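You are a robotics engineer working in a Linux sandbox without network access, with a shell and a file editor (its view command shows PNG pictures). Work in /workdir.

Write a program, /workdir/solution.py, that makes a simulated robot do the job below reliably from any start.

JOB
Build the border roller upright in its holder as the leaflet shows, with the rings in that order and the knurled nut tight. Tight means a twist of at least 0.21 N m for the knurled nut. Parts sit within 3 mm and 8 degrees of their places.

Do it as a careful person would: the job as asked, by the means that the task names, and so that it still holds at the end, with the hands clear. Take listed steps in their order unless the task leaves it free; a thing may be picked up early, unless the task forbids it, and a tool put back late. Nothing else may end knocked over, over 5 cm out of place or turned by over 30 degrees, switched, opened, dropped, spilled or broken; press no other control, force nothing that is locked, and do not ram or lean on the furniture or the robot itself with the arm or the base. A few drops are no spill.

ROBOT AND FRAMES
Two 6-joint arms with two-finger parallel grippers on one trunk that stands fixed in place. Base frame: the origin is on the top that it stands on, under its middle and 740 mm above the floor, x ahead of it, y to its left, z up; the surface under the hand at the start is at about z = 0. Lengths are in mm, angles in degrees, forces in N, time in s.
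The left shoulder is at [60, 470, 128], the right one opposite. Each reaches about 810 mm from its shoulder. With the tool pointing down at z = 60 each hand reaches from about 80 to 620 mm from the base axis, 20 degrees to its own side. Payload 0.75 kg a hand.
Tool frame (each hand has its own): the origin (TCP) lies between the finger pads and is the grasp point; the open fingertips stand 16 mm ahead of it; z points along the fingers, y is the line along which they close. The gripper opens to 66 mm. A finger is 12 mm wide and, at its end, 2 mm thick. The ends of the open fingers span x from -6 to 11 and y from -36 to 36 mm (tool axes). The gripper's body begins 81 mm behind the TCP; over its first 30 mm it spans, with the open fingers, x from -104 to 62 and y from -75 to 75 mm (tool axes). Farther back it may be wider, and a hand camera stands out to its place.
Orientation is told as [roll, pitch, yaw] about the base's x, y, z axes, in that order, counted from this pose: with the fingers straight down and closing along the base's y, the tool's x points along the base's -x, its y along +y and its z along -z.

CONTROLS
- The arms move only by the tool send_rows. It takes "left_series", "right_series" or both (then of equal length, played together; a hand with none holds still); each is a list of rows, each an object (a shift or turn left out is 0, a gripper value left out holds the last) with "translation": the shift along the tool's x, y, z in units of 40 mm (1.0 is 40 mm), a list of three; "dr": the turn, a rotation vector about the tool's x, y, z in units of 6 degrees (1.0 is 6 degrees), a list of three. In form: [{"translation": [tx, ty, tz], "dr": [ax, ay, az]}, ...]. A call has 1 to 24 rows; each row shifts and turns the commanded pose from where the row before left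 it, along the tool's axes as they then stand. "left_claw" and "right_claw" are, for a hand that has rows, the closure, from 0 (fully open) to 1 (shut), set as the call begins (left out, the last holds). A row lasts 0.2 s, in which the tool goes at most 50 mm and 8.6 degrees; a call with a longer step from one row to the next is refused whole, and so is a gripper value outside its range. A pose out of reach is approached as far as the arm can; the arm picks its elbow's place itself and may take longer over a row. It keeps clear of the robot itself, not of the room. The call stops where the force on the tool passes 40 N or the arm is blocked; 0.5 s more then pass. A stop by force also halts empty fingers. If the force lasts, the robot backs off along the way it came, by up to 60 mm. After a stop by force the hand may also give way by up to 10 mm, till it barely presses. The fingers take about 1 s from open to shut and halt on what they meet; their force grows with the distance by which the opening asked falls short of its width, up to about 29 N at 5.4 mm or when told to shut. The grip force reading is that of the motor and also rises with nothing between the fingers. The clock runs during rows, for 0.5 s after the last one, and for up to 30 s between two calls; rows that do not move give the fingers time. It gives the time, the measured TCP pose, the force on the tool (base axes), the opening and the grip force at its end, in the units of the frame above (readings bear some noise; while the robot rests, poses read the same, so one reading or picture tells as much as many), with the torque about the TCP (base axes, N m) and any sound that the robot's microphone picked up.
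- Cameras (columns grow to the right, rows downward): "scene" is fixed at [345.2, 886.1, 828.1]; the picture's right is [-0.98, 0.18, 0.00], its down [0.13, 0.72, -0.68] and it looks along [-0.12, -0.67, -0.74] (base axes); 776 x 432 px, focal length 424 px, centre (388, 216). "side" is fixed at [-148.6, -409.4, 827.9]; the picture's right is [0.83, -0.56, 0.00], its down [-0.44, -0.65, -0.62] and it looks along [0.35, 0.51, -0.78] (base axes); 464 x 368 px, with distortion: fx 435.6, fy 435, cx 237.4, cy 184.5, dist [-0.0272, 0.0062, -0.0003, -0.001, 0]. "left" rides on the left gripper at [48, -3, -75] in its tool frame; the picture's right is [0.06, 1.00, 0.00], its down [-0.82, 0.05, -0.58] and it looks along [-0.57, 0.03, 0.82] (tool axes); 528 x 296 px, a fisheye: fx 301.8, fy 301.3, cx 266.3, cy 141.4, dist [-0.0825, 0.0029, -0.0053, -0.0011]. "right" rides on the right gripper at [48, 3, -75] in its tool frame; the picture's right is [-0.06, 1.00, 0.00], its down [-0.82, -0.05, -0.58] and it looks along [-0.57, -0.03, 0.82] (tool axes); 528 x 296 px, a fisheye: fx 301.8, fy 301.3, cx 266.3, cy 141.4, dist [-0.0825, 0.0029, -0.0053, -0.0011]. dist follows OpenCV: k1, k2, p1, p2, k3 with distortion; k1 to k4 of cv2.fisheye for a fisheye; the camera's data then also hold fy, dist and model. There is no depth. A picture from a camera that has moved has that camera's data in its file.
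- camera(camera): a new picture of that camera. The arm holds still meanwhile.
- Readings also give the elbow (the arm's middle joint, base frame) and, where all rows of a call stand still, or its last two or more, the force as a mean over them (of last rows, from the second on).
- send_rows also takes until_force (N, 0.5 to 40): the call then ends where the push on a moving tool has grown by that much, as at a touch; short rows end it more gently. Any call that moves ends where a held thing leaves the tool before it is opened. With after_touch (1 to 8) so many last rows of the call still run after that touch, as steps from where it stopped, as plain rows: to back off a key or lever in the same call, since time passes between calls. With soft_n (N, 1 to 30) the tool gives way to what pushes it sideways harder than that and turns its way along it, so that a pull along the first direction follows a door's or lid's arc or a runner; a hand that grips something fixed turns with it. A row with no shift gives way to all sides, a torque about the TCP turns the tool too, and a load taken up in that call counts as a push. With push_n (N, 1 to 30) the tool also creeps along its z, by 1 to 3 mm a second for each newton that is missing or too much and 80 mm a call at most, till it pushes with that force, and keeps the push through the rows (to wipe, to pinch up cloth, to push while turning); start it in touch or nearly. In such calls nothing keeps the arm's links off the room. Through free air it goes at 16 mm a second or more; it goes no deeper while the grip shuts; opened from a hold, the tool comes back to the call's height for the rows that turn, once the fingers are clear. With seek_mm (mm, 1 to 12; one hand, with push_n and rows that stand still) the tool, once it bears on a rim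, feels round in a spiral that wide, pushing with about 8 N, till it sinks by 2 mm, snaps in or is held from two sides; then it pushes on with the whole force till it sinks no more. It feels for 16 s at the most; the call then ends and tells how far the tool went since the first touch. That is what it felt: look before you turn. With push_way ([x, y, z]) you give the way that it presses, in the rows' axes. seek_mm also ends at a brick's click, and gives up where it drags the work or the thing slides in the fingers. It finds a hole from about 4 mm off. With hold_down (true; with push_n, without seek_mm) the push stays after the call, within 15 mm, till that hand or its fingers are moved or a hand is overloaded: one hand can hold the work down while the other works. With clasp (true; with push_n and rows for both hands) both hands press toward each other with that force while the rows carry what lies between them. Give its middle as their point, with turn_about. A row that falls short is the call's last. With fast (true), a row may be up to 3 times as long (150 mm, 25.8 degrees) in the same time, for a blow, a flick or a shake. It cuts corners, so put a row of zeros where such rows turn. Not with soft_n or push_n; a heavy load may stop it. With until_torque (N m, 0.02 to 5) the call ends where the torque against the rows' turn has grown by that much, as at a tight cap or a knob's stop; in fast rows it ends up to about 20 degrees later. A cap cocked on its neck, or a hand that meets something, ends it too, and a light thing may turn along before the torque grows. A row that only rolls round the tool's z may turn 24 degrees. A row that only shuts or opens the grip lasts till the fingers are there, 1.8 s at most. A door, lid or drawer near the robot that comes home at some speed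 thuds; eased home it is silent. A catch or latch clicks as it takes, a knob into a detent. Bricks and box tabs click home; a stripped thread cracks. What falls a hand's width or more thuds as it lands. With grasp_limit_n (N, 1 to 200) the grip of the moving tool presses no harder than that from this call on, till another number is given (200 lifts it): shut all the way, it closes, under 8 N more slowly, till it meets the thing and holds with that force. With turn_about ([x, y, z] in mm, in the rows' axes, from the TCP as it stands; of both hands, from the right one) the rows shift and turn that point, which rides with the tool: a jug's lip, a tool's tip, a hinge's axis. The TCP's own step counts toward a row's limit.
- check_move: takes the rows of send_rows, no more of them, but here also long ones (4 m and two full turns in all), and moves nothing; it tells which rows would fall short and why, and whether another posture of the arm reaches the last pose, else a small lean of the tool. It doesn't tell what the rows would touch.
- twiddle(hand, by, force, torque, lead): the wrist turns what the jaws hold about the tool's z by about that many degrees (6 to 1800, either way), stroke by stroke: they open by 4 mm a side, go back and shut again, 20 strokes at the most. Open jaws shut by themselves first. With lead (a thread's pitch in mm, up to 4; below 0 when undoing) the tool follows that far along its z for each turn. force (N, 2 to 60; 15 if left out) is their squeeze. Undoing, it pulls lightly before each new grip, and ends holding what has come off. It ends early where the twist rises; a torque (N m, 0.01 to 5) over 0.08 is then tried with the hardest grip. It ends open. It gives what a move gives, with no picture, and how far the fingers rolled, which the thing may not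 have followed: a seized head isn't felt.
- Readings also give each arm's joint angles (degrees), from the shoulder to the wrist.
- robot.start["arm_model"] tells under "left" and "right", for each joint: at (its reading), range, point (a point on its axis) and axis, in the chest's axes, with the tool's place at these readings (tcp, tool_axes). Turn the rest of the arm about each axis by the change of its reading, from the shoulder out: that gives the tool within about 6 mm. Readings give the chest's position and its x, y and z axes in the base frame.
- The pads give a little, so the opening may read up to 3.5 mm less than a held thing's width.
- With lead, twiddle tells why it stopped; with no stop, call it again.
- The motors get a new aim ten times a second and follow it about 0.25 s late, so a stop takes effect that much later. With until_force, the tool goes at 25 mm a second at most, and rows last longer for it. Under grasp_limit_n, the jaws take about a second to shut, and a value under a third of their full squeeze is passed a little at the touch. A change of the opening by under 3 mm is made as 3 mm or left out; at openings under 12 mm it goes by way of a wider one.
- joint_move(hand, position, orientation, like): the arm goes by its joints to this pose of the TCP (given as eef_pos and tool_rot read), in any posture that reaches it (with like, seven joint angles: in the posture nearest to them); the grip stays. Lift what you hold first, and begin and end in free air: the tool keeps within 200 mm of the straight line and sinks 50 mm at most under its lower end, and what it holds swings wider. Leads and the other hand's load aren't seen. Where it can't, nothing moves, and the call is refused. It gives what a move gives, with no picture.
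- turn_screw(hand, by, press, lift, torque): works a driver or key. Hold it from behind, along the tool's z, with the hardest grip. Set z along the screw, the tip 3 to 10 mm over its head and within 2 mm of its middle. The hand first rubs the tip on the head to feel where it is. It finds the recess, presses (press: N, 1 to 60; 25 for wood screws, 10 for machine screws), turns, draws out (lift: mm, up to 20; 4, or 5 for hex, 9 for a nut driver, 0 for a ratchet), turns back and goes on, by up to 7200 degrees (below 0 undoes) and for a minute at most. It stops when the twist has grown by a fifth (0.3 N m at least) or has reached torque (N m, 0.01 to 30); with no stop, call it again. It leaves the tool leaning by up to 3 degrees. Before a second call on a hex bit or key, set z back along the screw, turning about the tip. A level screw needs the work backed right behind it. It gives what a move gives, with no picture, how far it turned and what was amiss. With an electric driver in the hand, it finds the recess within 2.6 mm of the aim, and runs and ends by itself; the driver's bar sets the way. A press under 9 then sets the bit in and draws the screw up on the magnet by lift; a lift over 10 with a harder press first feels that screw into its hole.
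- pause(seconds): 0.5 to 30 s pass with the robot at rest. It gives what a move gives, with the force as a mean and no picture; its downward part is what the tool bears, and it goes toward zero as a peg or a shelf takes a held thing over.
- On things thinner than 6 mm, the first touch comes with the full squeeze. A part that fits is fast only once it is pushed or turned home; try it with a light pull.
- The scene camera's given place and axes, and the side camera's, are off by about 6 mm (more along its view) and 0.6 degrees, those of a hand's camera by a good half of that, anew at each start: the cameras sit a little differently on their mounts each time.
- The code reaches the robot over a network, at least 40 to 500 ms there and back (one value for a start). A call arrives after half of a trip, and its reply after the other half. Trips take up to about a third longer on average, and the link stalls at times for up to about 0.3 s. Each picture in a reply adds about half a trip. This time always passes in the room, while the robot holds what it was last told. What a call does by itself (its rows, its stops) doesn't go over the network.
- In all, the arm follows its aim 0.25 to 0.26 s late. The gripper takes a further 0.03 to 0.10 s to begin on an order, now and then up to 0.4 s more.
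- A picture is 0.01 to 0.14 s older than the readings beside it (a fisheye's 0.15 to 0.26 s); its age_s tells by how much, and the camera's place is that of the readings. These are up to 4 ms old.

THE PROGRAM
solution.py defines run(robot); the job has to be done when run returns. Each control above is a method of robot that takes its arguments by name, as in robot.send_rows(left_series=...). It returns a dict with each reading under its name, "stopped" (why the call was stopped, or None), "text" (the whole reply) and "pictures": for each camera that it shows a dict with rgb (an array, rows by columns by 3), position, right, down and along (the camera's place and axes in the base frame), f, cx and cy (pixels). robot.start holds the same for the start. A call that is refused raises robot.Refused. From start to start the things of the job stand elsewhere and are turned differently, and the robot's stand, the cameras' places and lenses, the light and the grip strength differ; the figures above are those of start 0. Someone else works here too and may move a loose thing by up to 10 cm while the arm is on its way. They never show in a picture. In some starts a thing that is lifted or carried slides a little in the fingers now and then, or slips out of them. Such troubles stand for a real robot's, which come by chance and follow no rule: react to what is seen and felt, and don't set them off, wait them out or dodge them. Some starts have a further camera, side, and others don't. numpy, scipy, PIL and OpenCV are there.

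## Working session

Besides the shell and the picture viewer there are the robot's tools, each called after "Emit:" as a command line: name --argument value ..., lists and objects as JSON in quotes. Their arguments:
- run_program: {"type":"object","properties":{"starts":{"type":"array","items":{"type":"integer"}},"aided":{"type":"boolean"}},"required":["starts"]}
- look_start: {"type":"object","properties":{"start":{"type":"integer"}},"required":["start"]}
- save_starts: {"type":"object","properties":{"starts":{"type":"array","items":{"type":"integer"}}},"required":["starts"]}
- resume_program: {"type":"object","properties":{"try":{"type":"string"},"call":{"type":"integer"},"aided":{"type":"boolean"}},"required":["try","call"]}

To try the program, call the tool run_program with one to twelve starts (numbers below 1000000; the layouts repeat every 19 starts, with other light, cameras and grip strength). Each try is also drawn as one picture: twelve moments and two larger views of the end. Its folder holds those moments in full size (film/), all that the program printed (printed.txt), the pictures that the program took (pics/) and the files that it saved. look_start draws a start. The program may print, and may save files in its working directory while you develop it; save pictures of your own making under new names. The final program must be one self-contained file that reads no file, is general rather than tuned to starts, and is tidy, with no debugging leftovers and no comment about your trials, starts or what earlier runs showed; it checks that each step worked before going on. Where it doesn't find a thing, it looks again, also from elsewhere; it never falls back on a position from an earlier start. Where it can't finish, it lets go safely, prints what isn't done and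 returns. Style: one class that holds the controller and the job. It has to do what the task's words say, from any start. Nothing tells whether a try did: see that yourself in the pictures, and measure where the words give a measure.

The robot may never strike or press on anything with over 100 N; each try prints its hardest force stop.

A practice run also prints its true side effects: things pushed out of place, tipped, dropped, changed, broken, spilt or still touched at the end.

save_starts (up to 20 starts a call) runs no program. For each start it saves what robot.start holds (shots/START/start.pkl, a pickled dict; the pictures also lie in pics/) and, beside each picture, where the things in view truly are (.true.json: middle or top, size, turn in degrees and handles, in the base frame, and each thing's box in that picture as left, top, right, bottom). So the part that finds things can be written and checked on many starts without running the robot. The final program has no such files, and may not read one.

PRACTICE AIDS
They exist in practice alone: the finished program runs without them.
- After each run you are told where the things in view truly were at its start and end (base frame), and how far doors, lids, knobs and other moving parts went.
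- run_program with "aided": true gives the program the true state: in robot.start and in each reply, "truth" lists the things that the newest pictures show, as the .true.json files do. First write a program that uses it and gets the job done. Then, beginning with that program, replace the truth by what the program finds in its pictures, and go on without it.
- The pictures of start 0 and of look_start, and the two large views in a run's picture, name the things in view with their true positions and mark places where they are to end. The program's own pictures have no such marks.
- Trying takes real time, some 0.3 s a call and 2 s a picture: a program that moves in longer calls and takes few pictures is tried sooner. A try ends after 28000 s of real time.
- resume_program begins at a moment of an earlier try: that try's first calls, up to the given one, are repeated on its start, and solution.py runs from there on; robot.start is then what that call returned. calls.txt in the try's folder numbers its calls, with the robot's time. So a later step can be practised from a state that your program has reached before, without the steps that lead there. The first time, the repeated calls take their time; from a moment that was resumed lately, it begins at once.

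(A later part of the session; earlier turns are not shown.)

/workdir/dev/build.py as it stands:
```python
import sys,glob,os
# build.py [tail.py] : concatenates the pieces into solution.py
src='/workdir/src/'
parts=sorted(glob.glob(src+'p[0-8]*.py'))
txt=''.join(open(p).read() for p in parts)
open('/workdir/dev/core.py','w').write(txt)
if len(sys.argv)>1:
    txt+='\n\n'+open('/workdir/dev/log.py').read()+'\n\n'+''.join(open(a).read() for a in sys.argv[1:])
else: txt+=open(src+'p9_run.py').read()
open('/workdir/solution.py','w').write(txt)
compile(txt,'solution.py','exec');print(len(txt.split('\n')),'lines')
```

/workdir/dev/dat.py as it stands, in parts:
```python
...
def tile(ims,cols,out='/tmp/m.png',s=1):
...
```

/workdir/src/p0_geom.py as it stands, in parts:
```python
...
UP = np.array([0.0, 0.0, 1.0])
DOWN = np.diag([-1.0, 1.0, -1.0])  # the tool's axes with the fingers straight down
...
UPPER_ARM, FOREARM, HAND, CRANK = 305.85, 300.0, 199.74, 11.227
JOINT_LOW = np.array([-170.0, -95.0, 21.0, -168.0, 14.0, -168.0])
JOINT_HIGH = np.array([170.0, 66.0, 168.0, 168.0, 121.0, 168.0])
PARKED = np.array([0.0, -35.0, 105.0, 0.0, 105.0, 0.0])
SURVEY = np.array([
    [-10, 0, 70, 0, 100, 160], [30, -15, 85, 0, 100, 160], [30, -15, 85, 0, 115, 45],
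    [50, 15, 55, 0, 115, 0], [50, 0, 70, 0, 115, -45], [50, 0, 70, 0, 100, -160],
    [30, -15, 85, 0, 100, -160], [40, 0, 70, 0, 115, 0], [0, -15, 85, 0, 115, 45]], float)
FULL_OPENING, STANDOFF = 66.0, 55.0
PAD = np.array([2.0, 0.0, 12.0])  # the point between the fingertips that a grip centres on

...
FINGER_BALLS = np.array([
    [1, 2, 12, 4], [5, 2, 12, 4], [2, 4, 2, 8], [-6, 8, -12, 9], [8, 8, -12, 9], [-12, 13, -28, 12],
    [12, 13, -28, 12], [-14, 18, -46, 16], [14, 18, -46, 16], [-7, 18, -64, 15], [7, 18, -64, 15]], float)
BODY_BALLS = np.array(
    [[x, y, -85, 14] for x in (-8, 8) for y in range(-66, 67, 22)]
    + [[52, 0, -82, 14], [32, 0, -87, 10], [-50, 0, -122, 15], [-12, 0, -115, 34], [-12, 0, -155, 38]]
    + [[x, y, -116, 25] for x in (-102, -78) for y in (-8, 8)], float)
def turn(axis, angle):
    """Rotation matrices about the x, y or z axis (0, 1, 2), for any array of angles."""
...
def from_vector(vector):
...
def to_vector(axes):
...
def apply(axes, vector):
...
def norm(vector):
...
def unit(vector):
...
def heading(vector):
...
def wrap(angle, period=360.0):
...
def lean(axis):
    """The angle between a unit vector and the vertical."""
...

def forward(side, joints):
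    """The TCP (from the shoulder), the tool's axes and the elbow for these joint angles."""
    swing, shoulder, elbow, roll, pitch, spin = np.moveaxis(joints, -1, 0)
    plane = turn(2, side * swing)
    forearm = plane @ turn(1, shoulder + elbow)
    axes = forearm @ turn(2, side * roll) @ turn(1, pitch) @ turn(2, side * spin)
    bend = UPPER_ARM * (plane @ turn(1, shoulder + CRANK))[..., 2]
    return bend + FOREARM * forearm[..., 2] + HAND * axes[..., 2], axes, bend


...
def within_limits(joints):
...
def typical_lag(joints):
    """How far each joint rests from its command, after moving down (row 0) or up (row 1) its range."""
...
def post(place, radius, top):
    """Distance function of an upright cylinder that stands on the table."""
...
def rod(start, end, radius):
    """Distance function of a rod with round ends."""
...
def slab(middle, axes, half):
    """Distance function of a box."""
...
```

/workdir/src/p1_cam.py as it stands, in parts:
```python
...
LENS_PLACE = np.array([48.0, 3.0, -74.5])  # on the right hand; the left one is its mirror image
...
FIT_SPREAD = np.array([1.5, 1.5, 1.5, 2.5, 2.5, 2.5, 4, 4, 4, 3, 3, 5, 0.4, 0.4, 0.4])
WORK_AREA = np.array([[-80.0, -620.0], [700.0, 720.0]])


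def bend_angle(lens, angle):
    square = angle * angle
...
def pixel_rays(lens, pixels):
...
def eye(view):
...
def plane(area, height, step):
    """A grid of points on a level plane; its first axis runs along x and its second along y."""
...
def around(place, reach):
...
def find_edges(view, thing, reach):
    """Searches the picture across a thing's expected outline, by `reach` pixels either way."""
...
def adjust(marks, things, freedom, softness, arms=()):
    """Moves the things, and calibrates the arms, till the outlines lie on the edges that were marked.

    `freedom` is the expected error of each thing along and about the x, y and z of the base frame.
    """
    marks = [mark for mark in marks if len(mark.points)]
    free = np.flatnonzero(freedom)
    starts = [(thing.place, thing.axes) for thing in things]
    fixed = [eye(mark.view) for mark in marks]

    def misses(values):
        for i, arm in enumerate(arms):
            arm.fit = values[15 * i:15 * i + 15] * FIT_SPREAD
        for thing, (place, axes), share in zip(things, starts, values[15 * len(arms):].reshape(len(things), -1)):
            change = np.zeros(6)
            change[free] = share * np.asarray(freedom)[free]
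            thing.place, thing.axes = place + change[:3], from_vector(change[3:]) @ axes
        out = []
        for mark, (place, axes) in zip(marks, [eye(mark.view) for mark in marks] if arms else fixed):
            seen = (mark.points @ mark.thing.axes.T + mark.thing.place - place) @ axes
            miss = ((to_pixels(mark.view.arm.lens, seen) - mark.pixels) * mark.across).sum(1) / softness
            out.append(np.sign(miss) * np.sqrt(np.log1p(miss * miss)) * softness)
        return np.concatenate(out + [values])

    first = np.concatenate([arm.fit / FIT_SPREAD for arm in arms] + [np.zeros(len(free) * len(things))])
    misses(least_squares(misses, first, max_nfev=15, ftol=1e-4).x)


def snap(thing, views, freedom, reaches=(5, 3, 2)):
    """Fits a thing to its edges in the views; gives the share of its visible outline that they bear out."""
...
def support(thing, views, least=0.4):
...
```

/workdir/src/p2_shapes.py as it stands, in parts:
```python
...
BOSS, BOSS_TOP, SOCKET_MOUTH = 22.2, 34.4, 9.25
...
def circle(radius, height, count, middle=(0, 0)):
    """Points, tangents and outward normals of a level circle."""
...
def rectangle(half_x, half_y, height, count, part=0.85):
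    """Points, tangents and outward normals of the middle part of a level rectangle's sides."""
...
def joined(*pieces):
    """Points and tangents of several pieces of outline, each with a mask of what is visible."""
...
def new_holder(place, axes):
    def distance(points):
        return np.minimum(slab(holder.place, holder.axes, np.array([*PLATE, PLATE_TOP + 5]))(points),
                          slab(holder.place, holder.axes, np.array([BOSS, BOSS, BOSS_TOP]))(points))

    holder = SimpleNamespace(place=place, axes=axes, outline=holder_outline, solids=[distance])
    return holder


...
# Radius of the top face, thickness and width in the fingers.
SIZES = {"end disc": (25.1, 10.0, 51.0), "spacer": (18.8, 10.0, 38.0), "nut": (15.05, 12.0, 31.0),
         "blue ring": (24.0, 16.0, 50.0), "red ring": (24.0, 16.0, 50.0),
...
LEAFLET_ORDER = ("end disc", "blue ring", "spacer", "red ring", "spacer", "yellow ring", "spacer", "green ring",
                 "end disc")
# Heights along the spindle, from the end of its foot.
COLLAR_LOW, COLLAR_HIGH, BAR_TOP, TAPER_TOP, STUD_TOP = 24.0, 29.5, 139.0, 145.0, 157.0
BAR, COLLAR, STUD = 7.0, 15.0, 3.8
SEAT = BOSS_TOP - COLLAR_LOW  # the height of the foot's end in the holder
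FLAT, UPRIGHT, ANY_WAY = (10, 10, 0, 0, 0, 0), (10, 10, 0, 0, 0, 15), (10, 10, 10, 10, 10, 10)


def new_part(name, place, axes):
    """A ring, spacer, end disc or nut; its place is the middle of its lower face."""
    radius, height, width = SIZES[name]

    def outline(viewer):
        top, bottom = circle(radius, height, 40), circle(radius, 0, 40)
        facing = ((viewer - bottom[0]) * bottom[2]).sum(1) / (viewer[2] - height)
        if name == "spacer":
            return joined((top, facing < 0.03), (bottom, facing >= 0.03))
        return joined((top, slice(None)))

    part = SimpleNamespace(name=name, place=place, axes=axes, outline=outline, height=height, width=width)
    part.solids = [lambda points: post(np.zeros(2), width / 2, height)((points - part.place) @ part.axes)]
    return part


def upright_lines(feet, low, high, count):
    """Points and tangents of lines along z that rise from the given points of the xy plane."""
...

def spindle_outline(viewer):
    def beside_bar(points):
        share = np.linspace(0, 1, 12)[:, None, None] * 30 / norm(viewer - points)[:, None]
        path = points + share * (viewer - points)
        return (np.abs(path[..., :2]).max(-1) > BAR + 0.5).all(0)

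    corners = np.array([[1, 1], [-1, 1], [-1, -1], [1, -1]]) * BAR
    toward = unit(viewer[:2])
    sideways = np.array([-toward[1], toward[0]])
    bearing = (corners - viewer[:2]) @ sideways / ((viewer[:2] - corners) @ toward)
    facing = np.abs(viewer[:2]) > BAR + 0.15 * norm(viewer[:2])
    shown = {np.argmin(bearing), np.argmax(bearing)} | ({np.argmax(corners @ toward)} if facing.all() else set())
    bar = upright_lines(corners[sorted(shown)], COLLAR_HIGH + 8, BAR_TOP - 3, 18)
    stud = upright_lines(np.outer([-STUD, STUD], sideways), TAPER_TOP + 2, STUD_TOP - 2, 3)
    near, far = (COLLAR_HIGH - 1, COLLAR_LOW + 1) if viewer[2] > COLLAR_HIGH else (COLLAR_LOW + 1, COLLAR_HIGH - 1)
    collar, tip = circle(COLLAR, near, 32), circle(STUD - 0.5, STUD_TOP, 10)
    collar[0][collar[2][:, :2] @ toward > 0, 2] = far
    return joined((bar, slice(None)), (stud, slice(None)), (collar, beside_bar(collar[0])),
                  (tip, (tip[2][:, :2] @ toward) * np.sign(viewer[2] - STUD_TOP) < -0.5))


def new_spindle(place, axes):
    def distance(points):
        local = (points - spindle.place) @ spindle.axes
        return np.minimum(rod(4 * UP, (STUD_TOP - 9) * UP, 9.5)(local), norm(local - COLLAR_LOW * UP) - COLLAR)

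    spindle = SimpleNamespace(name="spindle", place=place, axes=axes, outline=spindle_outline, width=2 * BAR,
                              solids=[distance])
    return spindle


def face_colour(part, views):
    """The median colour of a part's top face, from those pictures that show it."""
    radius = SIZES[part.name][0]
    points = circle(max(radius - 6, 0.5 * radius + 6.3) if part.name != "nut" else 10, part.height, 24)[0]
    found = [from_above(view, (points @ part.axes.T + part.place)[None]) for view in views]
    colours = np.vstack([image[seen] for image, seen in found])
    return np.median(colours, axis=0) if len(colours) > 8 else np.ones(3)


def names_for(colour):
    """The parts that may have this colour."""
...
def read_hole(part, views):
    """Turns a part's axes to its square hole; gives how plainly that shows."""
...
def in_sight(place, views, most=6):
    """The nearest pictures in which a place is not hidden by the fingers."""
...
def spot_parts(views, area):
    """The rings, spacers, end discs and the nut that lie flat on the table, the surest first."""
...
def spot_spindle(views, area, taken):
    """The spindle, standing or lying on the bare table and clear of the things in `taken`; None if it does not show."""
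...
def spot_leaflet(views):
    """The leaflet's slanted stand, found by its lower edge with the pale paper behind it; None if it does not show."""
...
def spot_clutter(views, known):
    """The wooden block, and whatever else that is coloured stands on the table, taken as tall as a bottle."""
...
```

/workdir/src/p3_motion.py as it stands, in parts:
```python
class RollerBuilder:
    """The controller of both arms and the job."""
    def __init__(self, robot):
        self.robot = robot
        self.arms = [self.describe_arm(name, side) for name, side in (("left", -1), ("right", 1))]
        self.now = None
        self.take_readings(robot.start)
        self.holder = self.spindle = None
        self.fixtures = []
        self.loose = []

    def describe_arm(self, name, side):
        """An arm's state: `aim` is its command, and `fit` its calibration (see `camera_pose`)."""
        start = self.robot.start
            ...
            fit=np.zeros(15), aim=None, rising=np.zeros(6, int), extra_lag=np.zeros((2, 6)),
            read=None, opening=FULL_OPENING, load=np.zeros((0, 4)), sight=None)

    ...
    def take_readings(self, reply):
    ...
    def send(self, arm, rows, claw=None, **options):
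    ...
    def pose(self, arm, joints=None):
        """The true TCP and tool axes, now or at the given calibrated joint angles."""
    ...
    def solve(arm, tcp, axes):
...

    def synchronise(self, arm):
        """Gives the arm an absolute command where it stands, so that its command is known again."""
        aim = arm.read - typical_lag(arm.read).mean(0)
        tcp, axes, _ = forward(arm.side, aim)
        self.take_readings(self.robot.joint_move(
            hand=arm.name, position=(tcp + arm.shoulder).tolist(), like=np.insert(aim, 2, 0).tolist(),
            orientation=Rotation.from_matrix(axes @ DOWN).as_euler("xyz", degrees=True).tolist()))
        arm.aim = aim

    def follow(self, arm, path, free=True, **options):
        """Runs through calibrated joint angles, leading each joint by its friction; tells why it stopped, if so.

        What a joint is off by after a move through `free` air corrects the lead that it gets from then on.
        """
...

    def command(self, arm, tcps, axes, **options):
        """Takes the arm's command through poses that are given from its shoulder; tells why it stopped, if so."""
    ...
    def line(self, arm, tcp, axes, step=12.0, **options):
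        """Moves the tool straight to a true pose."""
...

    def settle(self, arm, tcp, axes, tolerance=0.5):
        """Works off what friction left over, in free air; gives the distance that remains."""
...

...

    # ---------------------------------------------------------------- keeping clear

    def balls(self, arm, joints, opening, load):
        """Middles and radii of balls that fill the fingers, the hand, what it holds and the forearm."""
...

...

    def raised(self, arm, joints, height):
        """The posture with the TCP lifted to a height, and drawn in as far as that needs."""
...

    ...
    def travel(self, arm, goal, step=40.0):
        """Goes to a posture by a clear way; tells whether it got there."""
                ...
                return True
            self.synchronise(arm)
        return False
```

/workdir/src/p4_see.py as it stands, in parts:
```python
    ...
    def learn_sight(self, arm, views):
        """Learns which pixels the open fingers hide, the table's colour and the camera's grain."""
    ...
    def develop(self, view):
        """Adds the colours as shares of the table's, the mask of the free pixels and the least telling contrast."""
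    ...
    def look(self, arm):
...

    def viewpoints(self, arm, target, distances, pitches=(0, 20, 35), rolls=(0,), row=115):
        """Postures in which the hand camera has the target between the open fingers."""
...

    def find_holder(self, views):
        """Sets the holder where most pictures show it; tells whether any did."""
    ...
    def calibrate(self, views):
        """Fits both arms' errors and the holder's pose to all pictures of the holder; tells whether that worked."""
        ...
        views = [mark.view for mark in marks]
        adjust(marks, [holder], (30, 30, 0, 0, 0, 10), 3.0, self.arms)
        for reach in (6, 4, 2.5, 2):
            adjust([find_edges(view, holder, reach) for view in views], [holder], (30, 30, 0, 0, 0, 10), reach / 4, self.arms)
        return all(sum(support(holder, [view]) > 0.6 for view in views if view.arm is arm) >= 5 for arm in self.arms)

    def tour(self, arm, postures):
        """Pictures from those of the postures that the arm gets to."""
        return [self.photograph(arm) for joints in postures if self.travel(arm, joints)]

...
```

View /tmp/m.png

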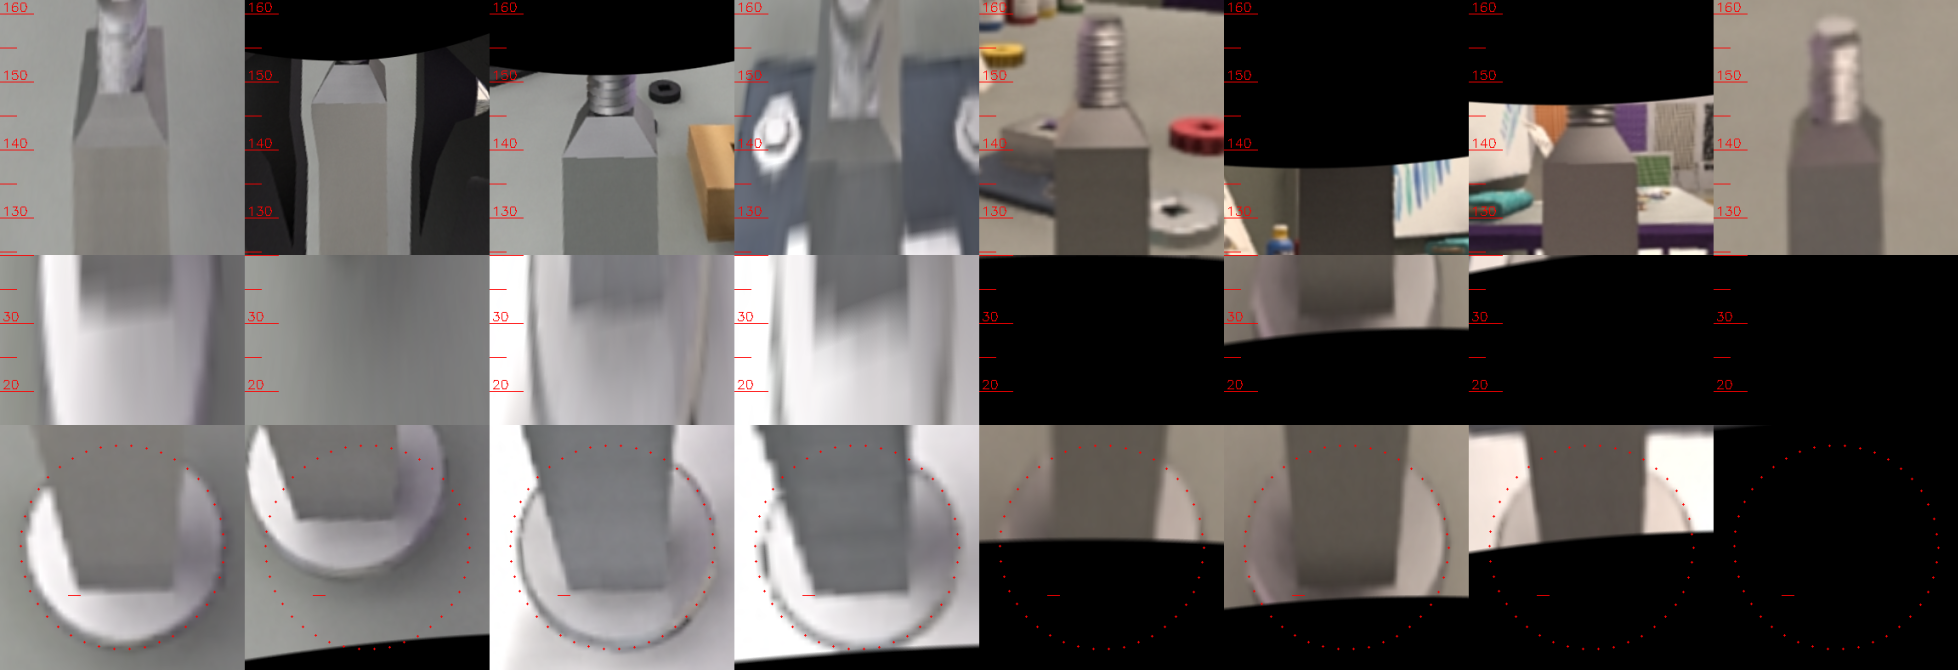

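```bash
cd /workdir; cat > /tmp/sub.py <<'E'
def sub(f,a,b):
    p='/workdir/src/'+f;s=open(p).read();assert s.count(a)==1,(f,s.count(a),a);open(p,'w').write(s.replace(a,b))
def between(f,a,b,new):
    p='/workdir/src/'+f;s=open(p).read();assert s.count(a)==1,(f,s.count(a),a);i=s.index(a);j=s.index(b,i+1) if b else len(s);open(p,'w').write(s[:i]+new+s[j:])
E
cp /tmp/sub.py dev/sub.py; cd dev; python3 - <<'E'
from sub import *
sub('p0_geom.py','[[x, y, -85, 14] for x','[[x, y, -93, 14] for x')
sub('p1_cam.py','`freedom` is the expected error of each thing along and about the x, y and z of the base frame.','`freedom` is the expected error of each thing along and about its own x, y and z, through its middle.')
sub('p1_cam.py','''            thing.place, thing.axes = place + change[:3], from_vector(change[3:]) @ axes
''','''            thing.axes = axes @ from_vector(change[3:])
            thing.place = place + axes @ change[:3] + (axes - thing.axes)[:, 2] * thing.height / 2
''')
sub('p2_shapes.py','holder = SimpleNamespace(place=place, axes=axes, outline=holder_outline, solids=[distance])','holder = SimpleNamespace(place=place, axes=axes, outline=holder_outline, height=BOSS_TOP, solids=[distance])')
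sub('p2_shapes.py','"end disc": (25.1, 10.0, 51.0), "spacer": (18.8, 10.0, 38.0), "nut": (15.05,','"end disc": (25.2, 10.0, 51.0), "spacer": (18.6, 10.0, 38.0), "nut": (15.15,')
sub('p2_shapes.py','24.0, 29.5,','24.0, 30.0,')
sub('p2_shapes.py','SEAT = BOSS_TOP - COLLAR_LOW ','SEAT = 10.0 ')
sub('p2_shapes.py','''    part.solids = [''','''    part.balls = np.c_[circle(width / 2 - 9, height / 2, 8)[0], np.full(8, 9.0)]
    part.solids = [''')
between('p2_shapes.py','def spindle_outline','def face_colour','''def spindle_outline(viewer):
    def beside_bar(points):
        share = np.linspace(0, 1, 12)[:, None, None] * 30 / norm(viewer - points)[:, None]
        path = points + share * (viewer - points)
        return (np.abs(path[..., :2]).max(-1) > BAR + 0.5).all(0)

    corners = np.array([[1, 1], [-1, 1], [-1, -1], [1, -1]]) * BAR
    toward = unit(viewer[:2])
    sideways = np.array([-toward[1], toward[0]])
    bearing = (corners - viewer[:2]) @ sideways / ((viewer[:2] - corners) @ toward)
    facing = np.abs(viewer[:2]) > BAR + 0.15 * norm(viewer[:2])
    shown = {np.argmin(bearing), np.argmax(bearing)} | ({np.argmax(corners @ toward)} if facing.all() else set())
    bar = upright_lines(corners[sorted(shown)], COLLAR_HIGH + 8, BAR_TOP - 3, 18)
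    stud = upright_lines(np.outer([-STUD, STUD], sideways), TAPER_TOP + 2, STUD_TOP - 2, 3)
    collar = circle(COLLAR - 0.7, COLLAR_HIGH if viewer[2] > COLLAR_HIGH else COLLAR_LOW, 32)
    tip = circle(STUD - 0.5, STUD_TOP, 10)
    ends = [rectangle(BAR, BAR, height, 6, 0.7) for height in (COLLAR_HIGH, BAR_TOP)]
    return joined((bar, slice(None)), (stud, slice(None)), (collar, beside_bar(collar[0])),
                  (tip, (tip[2][:, :2] @ toward) * np.sign(viewer[2] - STUD_TOP) < -0.5),
                  *((end, end[2][:, :2] @ toward > 0.6) for end in ends))


def new_spindle(place, axes):
    """The spindle; its place is the end of its foot."""
    def distance(points):
        local = (points - spindle.place) @ spindle.axes
        return np.minimum(rod(4 * UP, (STUD_TOP - 9) * UP, 9.5)(local), norm(local - COLLAR_LOW * UP) - COLLAR)

    balls = np.array([[0, 0, height, 9.5] for height in np.linspace(9, STUD_TOP - 9, 11)] + [[0, 0, COLLAR_LOW + 3, COLLAR]])
    spindle = SimpleNamespace(name="spindle", place=place, axes=axes, outline=spindle_outline, height=STUD_TOP,
                              width=2 * BAR, balls=balls, solids=[distance])
    return spindle


''')
# motion
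sub('p3_motion.py','''        self.loose = []
''','''        self.loose = []
        self.stack = []
        self.last_seen = {}
''')
sub('p3_motion.py','read=None, opening=FULL_OPENING, load=np.zeros((0, 4)), sight=None)','read=None, opening=FULL_OPENING, held=None, grip=None, sight=None)')
between('p3_motion.py','    def settle(','    # ---------------------------------------------------------------- keeping clear','''    def settle(self, arm, tcp, axes, tolerance):
        """Works off the sideways error that friction left over, in free air."""
        goal = self.solve(arm, tcp, axes)
        for _ in range(6):
            now = self.joints(arm)
            miss = self.pose(arm)[0] - tcp
            if norm(miss * [1, 1, 0.3]) < tolerance and np.abs(goal - now).max() < 1.2:
                return
            if self.follow(arm, np.where(np.abs(goal - now) > [0.06, 0.15, 0.12, 0.15, 0.15, 0.5], goal, now)[None]):
                return

    def shift(self, arm, steps, twists=0.0, about=np.zeros(3), **options):
        """Takes the command through offsets, and turns about an upright line at `about` from the TCP, from where it is."""
        tcp, axes, _ = forward(arm.side, arm.aim)
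        turns = turn(2, np.broadcast_to(twists, len(steps)))
        return self.command(arm, tcp + steps + about - turns @ about, turns @ axes, **options)

    def lower(self, arm, tcp, axes, press=8.0, step=5.0):
        """Brings the tool down to a pose, pressing on by up to `press` mm; gives the height that it stays above it."""
        stopped = self.line(arm, tcp, axes, step, free=False)
        while (short := self.pose(arm)[0][2] - tcp[2]) > 0.8 and press > 0 and not stopped:
            stopped = self.shift(arm, -min(short, press, 6) * UP[None])
            press -= min(short, 6)
        return short

    def set_opening(self, arm, width, **options):
        return self.send(arm, [{}], claw=1 - width / FULL_OPENING, **options)

''')
between('p3_motion.py','    def balls(','    def raised(','''    def balls(self, arm, joints, opening=None):
        """Middles and radii of balls that fill the hand and forearm: as they are now, or empty with this opening."""
        finger = FINGER_BALLS + [0, (opening or arm.opening) / 2, 0, 0]
        local = np.vstack([finger, finger * [1, -1, 1, 1], BODY_BALLS])
        if arm.held and not opening:
            load = arm.held.balls
            local = np.vstack([local, np.c_[(load[:, :3] - arm.grip[0]) @ arm.grip[1], load[:, 3]]])
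        tcp, axes, elbow = forward(arm.side, joints)
        wrist = tcp - HAND * axes[..., 2]
        link = wrist[..., None, :] + np.linspace(0, 1, 6)[:, None] * (elbow - wrist)[..., None, :]
        middles = np.concatenate([tcp[..., None, :] + local[:, :3] @ np.swapaxes(axes, -1, -2), link], -2)
        return middles + arm.shoulder + arm.fit[6:9], np.r_[local[:, 3], np.full(6, 52.0)]

    def other(self, arm):
        return self.arms[arm is self.arms[0]]

    def obstacles(self, spare=()):
        """Distance functions of the robot's stand and of the things on the table, but for those in `spare`."""
        out = [post(np.array([-5.0, 0.0]), 55, 1000)]
        for arm in self.arms:
            out += [post(arm.shoulder, 105, 10), post(arm.shoulder, 75, 170)]
        return out + [solid for thing in without(self.fixtures + self.stack + self.loose, *spare) for solid in thing.solids]

    def clearance(self, arm, joints, opening=None, spare=(), floor=0.0, parked=False):
        """The least distance to the room and the other arm, as it stands or `parked`; below zero for postures out of reach."""
        out = np.full(len(joints), -100.0)
        usable = within_limits(joints - arm.fit[:6])
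        middles, radii = self.balls(arm, joints[usable], opening)
        other = self.other(arm)
        tcp, axes, elbow = forward(other.side, PARKED if parked else self.joints(other))
        hand, wrist, elbow = other.shoulder + [tcp - 110 * axes[:, 2], tcp - HAND * axes[:, 2], elbow]
        distance = middles[..., 2] - floor
        for solid in self.obstacles(spare) + [rod(hand, wrist, 130), rod(wrist, elbow, 60), rod(elbow, other.shoulder, 60)]:
            distance = np.minimum(distance, solid(middles))
        out[usable] = (distance - radii).min(-1)
        return out

''')
sub('p3_motion.py','''            self.synchronise(arm)
        return False
''','''            self.synchronise(arm)
            if arm.held and not self.holds(arm):
                break
        return False

    def park(self, arm):
        if np.abs(self.joints(arm) - PARKED).max() > 6:
            self.travel(arm, PARKED)
''')
between('p3_motion.py','    def synchronise(','    def follow(','''    def synchronise(self, arm):
        """Gives the arm an absolute command where it stands, so that its command is known again."""
        aim = arm.read - typical_lag(arm.read).mean(0)
        tcp, axes, _ = forward(arm.side, aim)
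        try:
            self.take_readings(self.robot.joint_move(
                hand=arm.name, position=(tcp + arm.shoulder).tolist(), like=np.insert(aim, 2, 0).tolist(),
                orientation=Rotation.from_matrix(axes @ DOWN).as_euler("xyz", degrees=True).tolist()))
        except self.robot.Refused:
            return
        arm.aim, arm.extra_lag = aim, np.zeros((2, 6))

''')
sub('p3_motion.py','''        self.take_readings(robot.start)
''','''        self.take_readings(robot.start)
        for arm in self.arms:
            arm.aim = arm.read
''')
sub('p0_geom.py','def forward(','''def without(things, *dropped):
    return [thing for thing in things if not any(thing is other for other in dropped)]


def forward(''')
between('p4_see.py','    def viewpoints(','    def find_holder(','''    def viewpoints(self, arm, target, distances, pitches, rolls=(0,), floor=20.0):
        """Clear postures in which the hand camera has the target between the open fingers, the nearest first."""
        yaw, pitch, roll, distance = np.array(list(product(range(0, 360, 15), pitches, rolls, distances)), float).T
        axes = turn(2, yaw) @ turn(1, pitch) @ turn(0, roll) @ DOWN
        gaze = arm.mount @ pixel_rays(arm.lens, np.array([arm.lens["cx"], 115]))
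        options = self.solve(arm, target - apply(axes, LENS_PLACE * [1, arm.side, 1] + distance[:, None] * gaze), axes)
        options = options[self.clearance(arm, options, FULL_OPENING, floor=floor, parked=True) > 30]
        return options[np.argsort(norm((options - self.joints(arm)) * JOINT_WEIGHTS))]

    def tour(self, arm, postures):
        """Pictures from those of the postures that the arm gets to."""
        self.park(self.other(arm))
        return [self.photograph(arm) for joints in postures if self.travel(arm, joints)]

    def look_round(self, arm, options, count):
        """Pictures from the first of the postures and from those that differ most from it and from each other."""
        chosen = list(options[:1])
        while len(chosen) < min(count, len(options)):
            chosen.append(options[np.argmax(norm((options[:, None] - chosen) * JOINT_WEIGHTS).min(1))])
        return [self.develop(view) for view in self.tour(arm, sorted(chosen, key=lambda joints: joints[5]))]

''')
sub('p0_geom.py','PARKED = ','JOINT_WEIGHTS = np.array([2, 2, 2, 1.5, 1.5, 0.6])\nPARKED = ')
between('p4_see.py','''    def tour(self, arm, postures):
        """Pictures from those of the postures that the arm gets to."""
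        return''',None,'''    def refine(self, views):
        """Improves the calibration with close pictures of the holder and with the parts that lie about."""
        holder = self.holder
        views = [view for view in views if norm(eye(view)[0] - holder.place) < 450]
        close = [view for arm in self.arms for view in self.look_round(
            arm, self.viewpoints(arm, holder.place + 15 * UP, (140, 170, 200), (-15, 0, 15, 30, 45), (-20, 0, 20)), 4)]
        for reach in (6, 4):
            adjust([find_edges(view, holder, reach) for view in views + close], [holder], CALIBRATING, reach / 4, self.arms)
        return close

    def level(self, views):
        """Fits the calibration to the holder and the loose parts together, which levels it all over the table."""
        parts = [thing for thing in self.loose if thing.name != "spindle"]
        pairs = [(view, self.holder) for view in views] + [(view, part) for part in parts for view in in_sight(part.place, views, 5)]
        for reach in (4, 2.5):
            marks = [find_edges(view, thing, reach) for view, thing in pairs if norm(eye(view)[0] - thing.place) < 430]
            adjust([mark for mark in marks if len(mark.points) > 0.45 * mark.total], [self.holder] + parts, CALIBRATING,
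                   reach / 4, self.arms)

    def survey(self):
        """Calibrates the arms on the holder and maps the table."""
        unknown = SimpleNamespace(solids=[slab(np.zeros(3), np.eye(3), np.array([900, 900, UNKNOWN_TOP]))])
        self.fixtures = [unknown]
        for arm in self.arms:
            self.synchronise(arm)
        views = []
        for arm in self.arms:
            taken = self.tour(arm, SURVEY)
            self.learn_sight(arm, taken)
            views += [self.develop(view) for view in taken]
        for swing in (8, -8):
            if not self.find_holder(views):
                views += [self.develop(view) for arm in self.arms for view in self.tour(arm, SURVEY + [swing, 0, 0, 0, 0, 0])]
        if not self.holder:
            raise RuntimeError("the holder was not found")
        unknown.solids.append(slab(self.holder.place + [380, 0, 0], np.eye(3), np.array([150, 900, 275])))
        for count in (6, 9):
            for arm in self.arms[::-1]:
                views += self.look_round(arm, self.viewpoints(
                    arm, self.holder.place, (270, 310, 360), (-10, 5, 20, 35, 50, 65), (-25, 0, 25)), count)
            if self.calibrate(views):
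                break
        else:
            raise RuntimeError("the arms could not be calibrated on the holder")
        self.loose = spot_parts(views, WORK_AREA)
        leaflet = spot_leaflet(views) or SimpleNamespace(solids=unknown.solids[1:])
        self.fixtures = [self.holder, leaflet, spot_clutter(views, self.loose + [self.holder, leaflet])]
        self.add_spindle(views, WORK_AREA)
        if self.find("spindle"):
            self.level(views + self.refine(views))

    def add_spindle(self, views, area):
        """Adds the spindle to the loose things, if it is missing and the pictures show it."""
        if not self.spindle and not self.known("spindle"):
            spindle = spot_spindle(views, area, self.loose + self.fixtures)
            self.loose += [spindle] if spindle else []

    def known(self, name):
        return [thing for thing in self.loose if thing.name == name]

    def search(self, place):
        """Looks at the table round a place from above all that may stand there, and brings the map up to date."""
        arm = self.arms[int(place[1] < 0)]
        views = self.look_round(arm, self.viewpoints(arm, place * [1, 1, 0], (290, 340), (0, 15, 30, 45), floor=UNKNOWN_TOP - 15), 4)
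        if not views:
            return
        area = around(place, 190)
        self.loose = [thing for thing in self.loose if np.abs(thing.place - place)[:2].max() > 160
                      or len(in_sight(thing.place, views)) < 2 or support(thing, in_sight(thing.place, views)) > 0.45]
        self.loose += [part for part in spot_parts(views, area)
                       if min(solid(part.place + 5 * UP) for solid in self.obstacles(self.known("spindle"))) > 0]
        self.add_spindle(views, area)

    def find(self, name):
        """The loose things of a name; where none is known, it searches from where one was seen last outward."""
        places = sorted(SEARCH_PLACES, key=lambda place: norm(place - self.last_seen.get(name, self.holder.place)))
        for place in places:
            if self.known(name):
                break
            self.search(place)
        return self.known(name)
''')
sub('p4_see.py','adjust(marks, [holder], (30, 30, 0, 0, 0, 10), 3.0, self.arms)','adjust(marks, [holder], CALIBRATING, 3.0, self.arms)')
sub('p4_see.py','[holder], (30, 30, 0, 0, 0, 10), reach / 4, self.arms)','[holder], CALIBRATING, reach / 4, self.arms)')
sub('p2_shapes.py','FLAT, UPRIGHT, ANY_WAY = (10, 10, 0, 0, 0, 0), (10, 10, 0, 0, 0, 15), (10, 10, 10, 10, 10, 10)\n','''# Freedoms of a fit (see `adjust`).
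FLAT, UPRIGHT, ANY_WAY = (10, 10, 0, 0, 0, 0), (10, 10, 0, 0, 0, 15), (10, 10, 10, 10, 10, 10)
CALIBRATING, IN_HAND, STACKED = (30, 30, 0, 0, 0, 10), (3, 1, 1.5, 0.4, 1.2, 0.3), (0.7, 0.7, 5, 0, 0, 0)
''')
sub('p1_cam.py','WORK_AREA = np.array([[-80.0, -620.0], [700.0, 720.0]])\n','''WORK_AREA = np.array([[-80.0, -620.0], [700.0, 720.0]])
SEARCH_PLACES = np.array([[x, y, 0.0] for x in (190, 430) for y in (-560, -330, -110, 110, 330, 560)])
UNKNOWN_TOP = 170.0  # the height of the tallest thing that may stand where nothing has been seen yet
''')
E
cat > ../src/p5_plan.py <<'E'

    # ---------------------------------------------------------------- choosing grips

    @staticmethod
    def grips(thing):
        """Ways to hold a thing: the TCP and tool axes in the thing's own axes, and what each way costs."""
        if thing.name == "spindle":
            yaw, pitch, height = np.array(list(product(range(0, 360, 90), range(-120, 121, 10), (80, 100))), float).T
            cost = np.abs(pitch) / 10 + (height - 80) / 20
        else:
            yaw, pitch = np.array(list(product(range(0, 360, 10), range(-30, 31, 10))), float).T
            height = (8.0 if "ring" in thing.name else 5.5) + np.abs(pitch) / 20
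            cost = (pitch / 12) ** 2
        axes = turn(2, yaw) @ turn(1, pitch) @ DOWN
        pad = PAD * [thing.name != "nut", 1, 1]
        return height[:, None] * UP - axes @ pad, axes, cost

    @staticmethod
    def tool_pose(place, axes, grip):
        """Where the tool is when the thing that it holds with this grip has this pose."""
        return place + apply(axes, grip[0]), axes @ grip[1]

    def cost(self, arm, tcps, axes, opening, spare):
        """How awkward tool poses are for an arm: infinite where it lacks the room or the reach."""
        joints = self.solve(arm, tcps, axes)
        room = self.clearance(arm, joints, opening, spare, floor=-12, parked=True)
        edge = np.minimum(joints - arm.fit[:6] - JOINT_LOW, JOINT_HIGH - joints + arm.fit[:6])
        cramped = np.maximum(1 - edge / [8, 8, 22, 15, 12, 15], 0) ** 2
        return np.where(room > 2, 6 * np.maximum(1 - room / 20, 0) ** 2 + 4 * cramped.sum(-1), np.inf)

    @staticmethod
    def standoff(thing):
        """How far the open hand stays back along its fingers before it closes in on a thing."""
        return 95.0 if thing.name == "spindle" and lean(thing.axes[:, 2]) < 45 else 55.0

    @staticmethod
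    def jaw_width(thing):
        return min(thing.width + 18, FULL_OPENING)

    def table_cost(self, arm, thing, grip, place, axes):
        """The cost of taking a thing up from a pose on the table, or of putting it down there."""
        tcps, tool = self.tool_pose(place, axes, grip)
        ways = [(tcps, self.jaw_width(thing)), (tcps - 25 * tool[..., 2], self.jaw_width(thing)),
                (tcps - self.standoff(thing) * tool[..., 2], FULL_OPENING), (tcps + 30 * UP, thing.width)]
        return np.max([self.cost(arm, tcp, tool, opening, [thing]) for tcp, opening in ways], axis=0)

    def stack_top(self):
        return SEAT + COLLAR_HIGH + sum(part.height for part in self.stack)

    def goals(self, thing):
        """The axes, all as good as each other, in which a thing joins the roller."""
        return (self.spindle or self.holder).axes @ turn(2, np.arange(0, 360, 30 if thing.name == "nut" else 90))

    def roller_cost(self, arm, thing, grip, axes):
        """The cost of bringing a thing to the roller with these grips."""
        if thing.name == "spindle":
            tcps, tool = self.tool_pose(self.holder.place + SEAT * UP, axes, grip)
            ways = [tcps, tcps + 40 * UP, tcps - 95 * tool[..., 2]]
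            return np.max([self.cost(arm, tcp, tool, FULL_OPENING, [thing]) for tcp in ways], axis=0)
        tcps, tool = self.tool_pose(self.spindle.place + STUD_TOP * UP, axes, grip)
        low = max(self.stack_top() - SEAT - STUD_TOP, -70)
        costs = [self.cost(arm, tcps + rise * UP, tool, FULL_OPENING, [thing]) for rise in (HOVER, low)]
        return np.max(costs, axis=0) + np.where((thing.name == "nut") & (lean(tool[..., 2]) > 6), np.inf, 0)

    def choose(self, thing, place, axes):
        """The least costly arm and grip to take a thing from a pose on the table to the roller."""
        tcps, tools, own = self.grips(thing)
        best = SimpleNamespace(cost=np.inf, thing=thing, relay=None)
        for arm in self.arms:
            picking = own + self.table_cost(arm, thing, (tcps, tools), place, axes)
            usable = np.argsort(picking)[:min(np.isfinite(picking).sum(), 80)]
            for goal in self.goals(thing) if len(usable) else ():
                total = picking[usable] + self.roller_cost(arm, thing, (tcps[usable], tools[usable]), goal)
                if total.min() < best.cost:
                    i = usable[total.argmin()]
                    best.cost, best.arm, best.grip = total.min(), arm, (tcps[i], tools[i])
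        return best

    def free_poses(self, thing, axes):
        """Poses on the bare table, turned from `axes` about the vertical, that leave room round a thing; the handiest first."""
        spots = plane(np.array([[140, -360], [441, 361]]), 0, 40).reshape(-1, 3)
        turns = turn(2, np.arange(0, 360, 45)) @ axes
        spots, turns = np.repeat(spots, len(turns), 0), np.tile(turns, (len(spots), 1, 1))
        balls = apply(turns[:, None], thing.balls[:, :3] - thing.height / 2 * UP)
        sag = 0.0 if lean(axes[:, 2]) < 45 else (balls[0, :, 2] - thing.balls[:, 3]).min() + thing.height / 2 * axes[2, 2]
        places = spots - thing.height / 2 * turns[..., 2] * [1, 1, 0] - sag * UP
        room = np.min([solid((spots[:, None] + balls) * [1, 1, 0]) for solid in self.obstacles([thing])], axis=(0, 2))
        awkward = np.maximum(70 - room, 0) * 4 + norm(spots * [1, 1, 0] - [250, 0, 0] - np.sign(spots) * [0, 130, 0])
        order = [i for i in np.argsort(awkward, kind="stable") if room[i] > 35]
        return places[order], turns[order]

    def choose_relay(self, thing):
        """The least costly arm, grip and pose to move a thing to, for a second grip that takes it to the roller."""
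        tcps, tools, own = self.grips(thing)
        own = (lean((thing.axes @ tools)[..., 2]) / 15) ** 2 + RELAY_COST
        places, turns = self.free_poses(thing, thing.axes)
        best = SimpleNamespace(cost=np.inf, thing=thing)
        for arm in self.arms:
            picking = own + self.table_cost(arm, thing, (tcps, tools), thing.place, thing.axes)
            for i in np.argsort(picking)[:min(np.isfinite(picking).sum(), 3)]:
                moving = picking[i] + self.table_cost(arm, thing, (tcps[i], tools[i]), places, turns)
                for j in np.argsort(moving + np.arange(len(moving)) / 100)[:24:3]:
                    if moving[j] < best.cost and (total := moving[j] + self.choose(thing, places[j], turns[j]).cost) < best.cost:
                        best.cost, best.arm, best.grip, best.relay = total, arm, (tcps[i], tools[i]), (places[j], turns[j])
        return best

    def plan(self, things):
        """The least costly way to get one of the things to the roller."""
        best = min((self.choose(thing, thing.place, thing.axes) for thing in things), key=lambda way: way.cost)
        if best.cost > RELAY_COST + 3:
            best = min([best] + [self.choose_relay(thing) for thing in things], key=lambda way: way.cost)
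        return best
E
cat > ../src/p6_hand.py <<'E'

    # ---------------------------------------------------------------- handling

    def note_grip(self, arm, thing):
        """Takes note that the thing, in the pose that it has now, rides with the hand."""
        tcp, axes = self.pose(arm)
        arm.held, arm.grip = thing, ((tcp - thing.place) @ thing.axes, thing.axes.T @ axes)

    def carried(self, arm):
        """The place and axes that the hand has taken its load to."""
        tcp, tool = self.pose(arm)
        axes = tool @ arm.grip[1].T
        return tcp - axes @ arm.grip[0], axes

    @staticmethod
    def holds(arm):
        return arm.held is not None and -7 < arm.opening - arm.held.width < 3

    def let_go(self, arm, width=FULL_OPENING):
        """Opens the fingers and gives what they held, in the pose that it was left in."""
        thing = arm.held
        thing.place, thing.axes = self.carried(arm)
        self.last_seen[thing.name] = thing.place
        arm.held = None
        self.set_opening(arm, width)
        return thing

    def withdraw(self, arm, distance):
        """Draws the open hand back along its fingers, and opens it fully."""
        tcp, axes = self.pose(arm)
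        self.line(arm, tcp - distance * axes[:, 2], axes)
        self.set_opening(arm, FULL_OPENING)

    def confirm(self, thing, view):
        """Corrects a loose thing's pose by a close picture; tells whether it is still there."""
        if thing.name == "spindle":
            return snap(thing, [view], (3, 3, 0, 0, 0, 5) if lean(thing.axes[:, 2]) < 5 else (2, 2, 3, 1, 1, 2), (7, 4, 2.5)) > 0.55
        if snap(thing, [view], FLAT, (10, 5, 2.5)) < 0.65 or thing.name not in names_for(face_colour(thing, [view])):
            return False
        if thing.name != "nut":
            read_hole(thing, [view])
        return True

    def pick(self, arm, thing, grip):
        """Takes a thing up from the table; tells whether the hand holds it."""
        self.park(self.other(arm))
        tcp, axes = self.tool_pose(thing.place, thing.axes, grip)
        standoff = self.standoff(thing)
        if not self.travel(arm, self.solve(arm, tcp - standoff * axes[:, 2], axes)):
            return False
        expected = self.last_seen[thing.name] = thing.place
        there = self.confirm(thing, self.look(arm))
        if there and norm(thing.place - expected) > 6:
            return False
        if there:
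            tcp, axes = self.tool_pose(thing.place, thing.axes, grip)
            self.set_opening(arm, self.jaw_width(thing))
            self.line(arm, tcp - 20 * axes[:, 2], axes)
            self.settle(arm, tcp - 20 * axes[:, 2], axes, 1.5)
            if self.lower(arm, tcp, axes, 5) < 3.5:
                self.set_opening(arm, 0, grasp_limit_n=RING_GRIP if "ring" in thing.name else 200)
                self.send(arm, [{}] * 3)
                self.note_grip(arm, thing)
                if self.holds(arm):
                    self.loose = without(self.loose, thing)
                    self.line(arm, tcp + 30 * UP, axes, 8)
                    return self.measure_held(arm)
                self.let_go(arm, self.jaw_width(thing))
            self.withdraw(arm, standoff)
        self.loose = without(self.loose, thing)
        self.search(expected)
        return False

    def measure_held(self, arm):
        """Measures how the load sits in the fingers; tells whether it is still between them."""
        view = self.look(arm)
        if not self.holds(arm):
            return False
        thing = arm.held
        tcp, tool = self.pose(arm)
        place, axes = self.carried(arm)
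        across = tool[:, 1]
        axis = unit(axes[:, 2] - across * (axes[:, 2] @ across))
        square = np.stack([np.cross(across, axis), across, axis], 1)
        middle = place + thing.height / 2 * axes[:, 2]
        place = middle - across * ((middle - tcp) @ across) - thing.height / 2 * axis
        fits = []
        for slide in ([0, 0, 0], [4, 0, 0], [-4, 0, 0], [0, 0, -4], [9, 0, 0], [-9, 0, 0], [0, 0, -9]):
            thing.place, thing.axes = place + square @ slide, square
            fits.append((snap(thing, [view], IN_HAND, (8, 4, 2.5)) - 0.01 * norm(slide), thing.place, thing.axes))
            if fits[-1][0] > 0.8:
                break
        score, thing.place, thing.axes = max(fits, key=lambda fit: fit[0])
        if score > 0.55:
            if thing.name not in ("nut", "spindle"):
                read_hole(thing, [view])
            self.note_grip(arm, thing)
        return True

    def set_down(self, arm, place, axes):
        """Puts the load down on the table in a pose; tells whether it did."""
        tcp, tool = self.tool_pose(place, axes, arm.grip)
        if not self.travel(arm, self.solve(arm, tcp + 30 * UP, tool), 25):
            return False
        self.lower(arm, tcp - UP, tool, 4)
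        if not self.holds(arm):
            return False
        thing = self.let_go(arm, self.jaw_width(arm.held))
        thing.place, thing.axes = place, axes
        self.loose.append(thing)
        self.withdraw(arm, self.standoff(thing))
        return True

    def empty_hand(self, arm):
        """Puts a load aside on the table, or looks where it fell if it has slipped out."""
        thing = arm.held
        if self.holds(arm):
            axes = self.carried(arm)[1]
            if lean(axes[:, 2]) < 45:
                axes = turn(2, heading(axes[:, 0]))
            places, turns = self.free_poses(thing, axes)
            costs = self.table_cost(arm, thing, arm.grip, places, turns) + np.arange(len(places)) / 100
            for i in np.argsort(costs)[:min(np.isfinite(costs).sum(), 30):10]:
                if self.holds(arm) and self.set_down(arm, places[i], turns[i]):
                    return
        self.search(self.let_go(arm).place)
E
cat > ../src/p7_job.py <<'E'

    # ---------------------------------------------------------------- building

    def best_goal(self, arm, place):
        """The axes in which to bring the load to the roller, the nearer to how it is held now the better; None if none does."""
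        goals = self.goals(arm.held)
        apart = np.abs(self.solve(arm, *self.tool_pose(place, goals, arm.grip)) - self.joints(arm)).max(-1)
        costs = self.roller_cost(arm, arm.held, arm.grip, goals) + np.minimum(apart, 60) / 15 + apart / 200
        return goals[costs.argmin()] if np.isfinite(costs.min()) else None

    def hover(self, arm, place):
        """Brings the load precisely to a place over the roller; gives its axes there, or None."""
        goal = self.best_goal(arm, place)
        if goal is None or not self.travel(arm, self.solve(arm, *self.tool_pose(place + 2 * UP, goal, arm.grip)), 30):
            return None
        if not self.measure_held(arm) or (goal := self.best_goal(arm, place)) is None:
            return None
        tcp, axes = self.tool_pose(place, goal, arm.grip)
        if norm(to_vector(self.pose(arm)[1].T @ axes)) > 20:
            self.travel(arm, self.solve(arm, tcp, axes), 25)
        else:
            self.line(arm, tcp, axes, 6)
        self.settle(arm, tcp, axes, 0.9)
        return goal if self.holds(arm) else None

    def ease_in(self, arm, place, goal):
        """Lowers the load to a place, with a wriggle where it catches; tells whether it got there."""
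        tcp, axes = self.tool_pose(place, goal, arm.grip)
        if self.lower(arm, tcp, axes, 4, 4) > 3.5 and self.holds(arm):
            share = np.sin(np.linspace(0, np.pi, 24))
            steps = turn(2, np.linspace(0, 900, 24))[..., 0] * 6 * share[:, None]
            self.shift(arm, steps, 9 * share * np.sin(np.arange(24) * 0.9), (place - tcp) * [1, 1, 0])
        return self.holds(arm) and self.pose(arm)[0][2] - tcp[2] < 3.5

    def lift_to(self, arm, place, goal):
        self.line(arm, *self.tool_pose(place, goal, arm.grip), 8, free=False)

    def side_views(self, arm, target, count):
        return self.look_round(arm, self.viewpoints(arm, target, (190, 230), (15, 30)), count)

    def seat_spindle(self, arm):
        """Stands the spindle in the holder; tells whether it is seen to sit there."""
        seat = self.holder.place + SEAT * UP
        above = self.holder.place + (BOSS_TOP + HOVER) * UP
        for _ in range(4):
            goal = self.hover(arm, above)
            if goal is None:
                return False
            if self.ease_in(arm, above - 16 * UP, goal):
                break
            self.lift_to(arm, above, goal)
        else:
            return False
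        self.lower(arm, *self.tool_pose(seat - 3 * UP, goal, arm.grip), 6)
        spindle = self.let_go(arm)
        spindle.place, spindle.axes = seat, goal
        self.loose.append(spindle)
        self.withdraw(arm, 95)
        seen = new_spindle(seat, goal)
        if snap(seen, self.side_views(arm, seat + 90 * UP, 2), (1, 1, 3, 1, 1, 1)) > 0.5 and norm(seen.place - seat) < 3:
            self.loose, self.spindle = without(self.loose, spindle), spindle
            self.fixtures.append(spindle)
            return True
        self.search(seat)
        return False

    def lowest_reach(self, arm, goal):
        """How low the hand can take its load down the spindle, which it then meets with its body."""
        heights = np.arange(self.stack_top(), SEAT + STUD_TOP)
        places = self.spindle.place * [1, 1, 0] + heights[:, None] * UP
        room = self.clearance(arm, self.solve(arm, *self.tool_pose(places, goal, arm.grip)), FULL_OPENING, self.stack)
        return heights[min(np.flatnonzero(np.r_[True, room < 4])[-1], len(heights) - 1)]

    def thread(self, arm):
        """Slides a ring, spacer or end disc onto the spindle; tells whether it is seen to sit there."""
        foot = self.spindle.place * [1, 1, 0]
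        top = self.spindle.place + STUD_TOP * UP
        for _ in range(4):
            goal = self.hover(arm, top + HOVER * UP)
            if goal is None:
                return False
            low = self.lowest_reach(arm, goal)
            if all(self.ease_in(arm, foot + max(top[2] - depth, low) * UP, goal) for depth in (9, 23, 33)):
                break
            self.lift_to(arm, top + HOVER * UP, goal)
        else:
            return False
        self.lower(arm, *self.tool_pose(foot + low * UP, goal, arm.grip), 12, 8)
        hand = self.tool_pose(top + HOVER * UP, goal, arm.grip)
        part = self.let_go(arm)
        self.line(arm, *hand, 15)
        return self.check_stack(arm, part)

    def check_stack(self, arm, part):
        """Looks for the part on the spindle, from the top of the stack upward, and adds it to the stack if it is there."""
        seat = self.spindle.place * [1, 1, 0] + self.stack_top() * UP
        views = []
        for count in (1, 3):
            views += self.side_views(arm, seat + part.height * UP, count)
            for rise in np.arange(0, SEAT + STUD_TOP - seat[2], 5):
                part.place, part.axes = seat + rise * UP, self.spindle.axes
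                if (snap(part, views, STACKED, (4, 2.5)) > 0.5 and part.place[2] > seat[2] - 4
                        and part.name in names_for(face_colour(part, views))):
                    self.stack.append(part)
                    return True
        self.search(seat)
        return False

    def add(self, name):
        """Brings a thing of this name to the roller, as often as it takes."""
        mount = {"spindle": self.seat_spindle, "nut": self.screw_on}.get(name, self.thread)
        for _ in range(10):
            things = self.find(name)
            if not things:
                raise RuntimeError(f"no {name} was found")
            way = self.plan(things)
            if not np.isfinite(way.cost):
                raise RuntimeError(f"the {name} is out of reach")
            if self.pick(way.arm, way.thing, way.grip):
                if way.relay:
                    self.set_down(way.arm, *way.relay)
                elif mount(way.arm):
                    return
            if way.arm.held:
                self.empty_hand(way.arm)
        raise RuntimeError(f"the {name} would not go on")

    def screw_on(self, arm):
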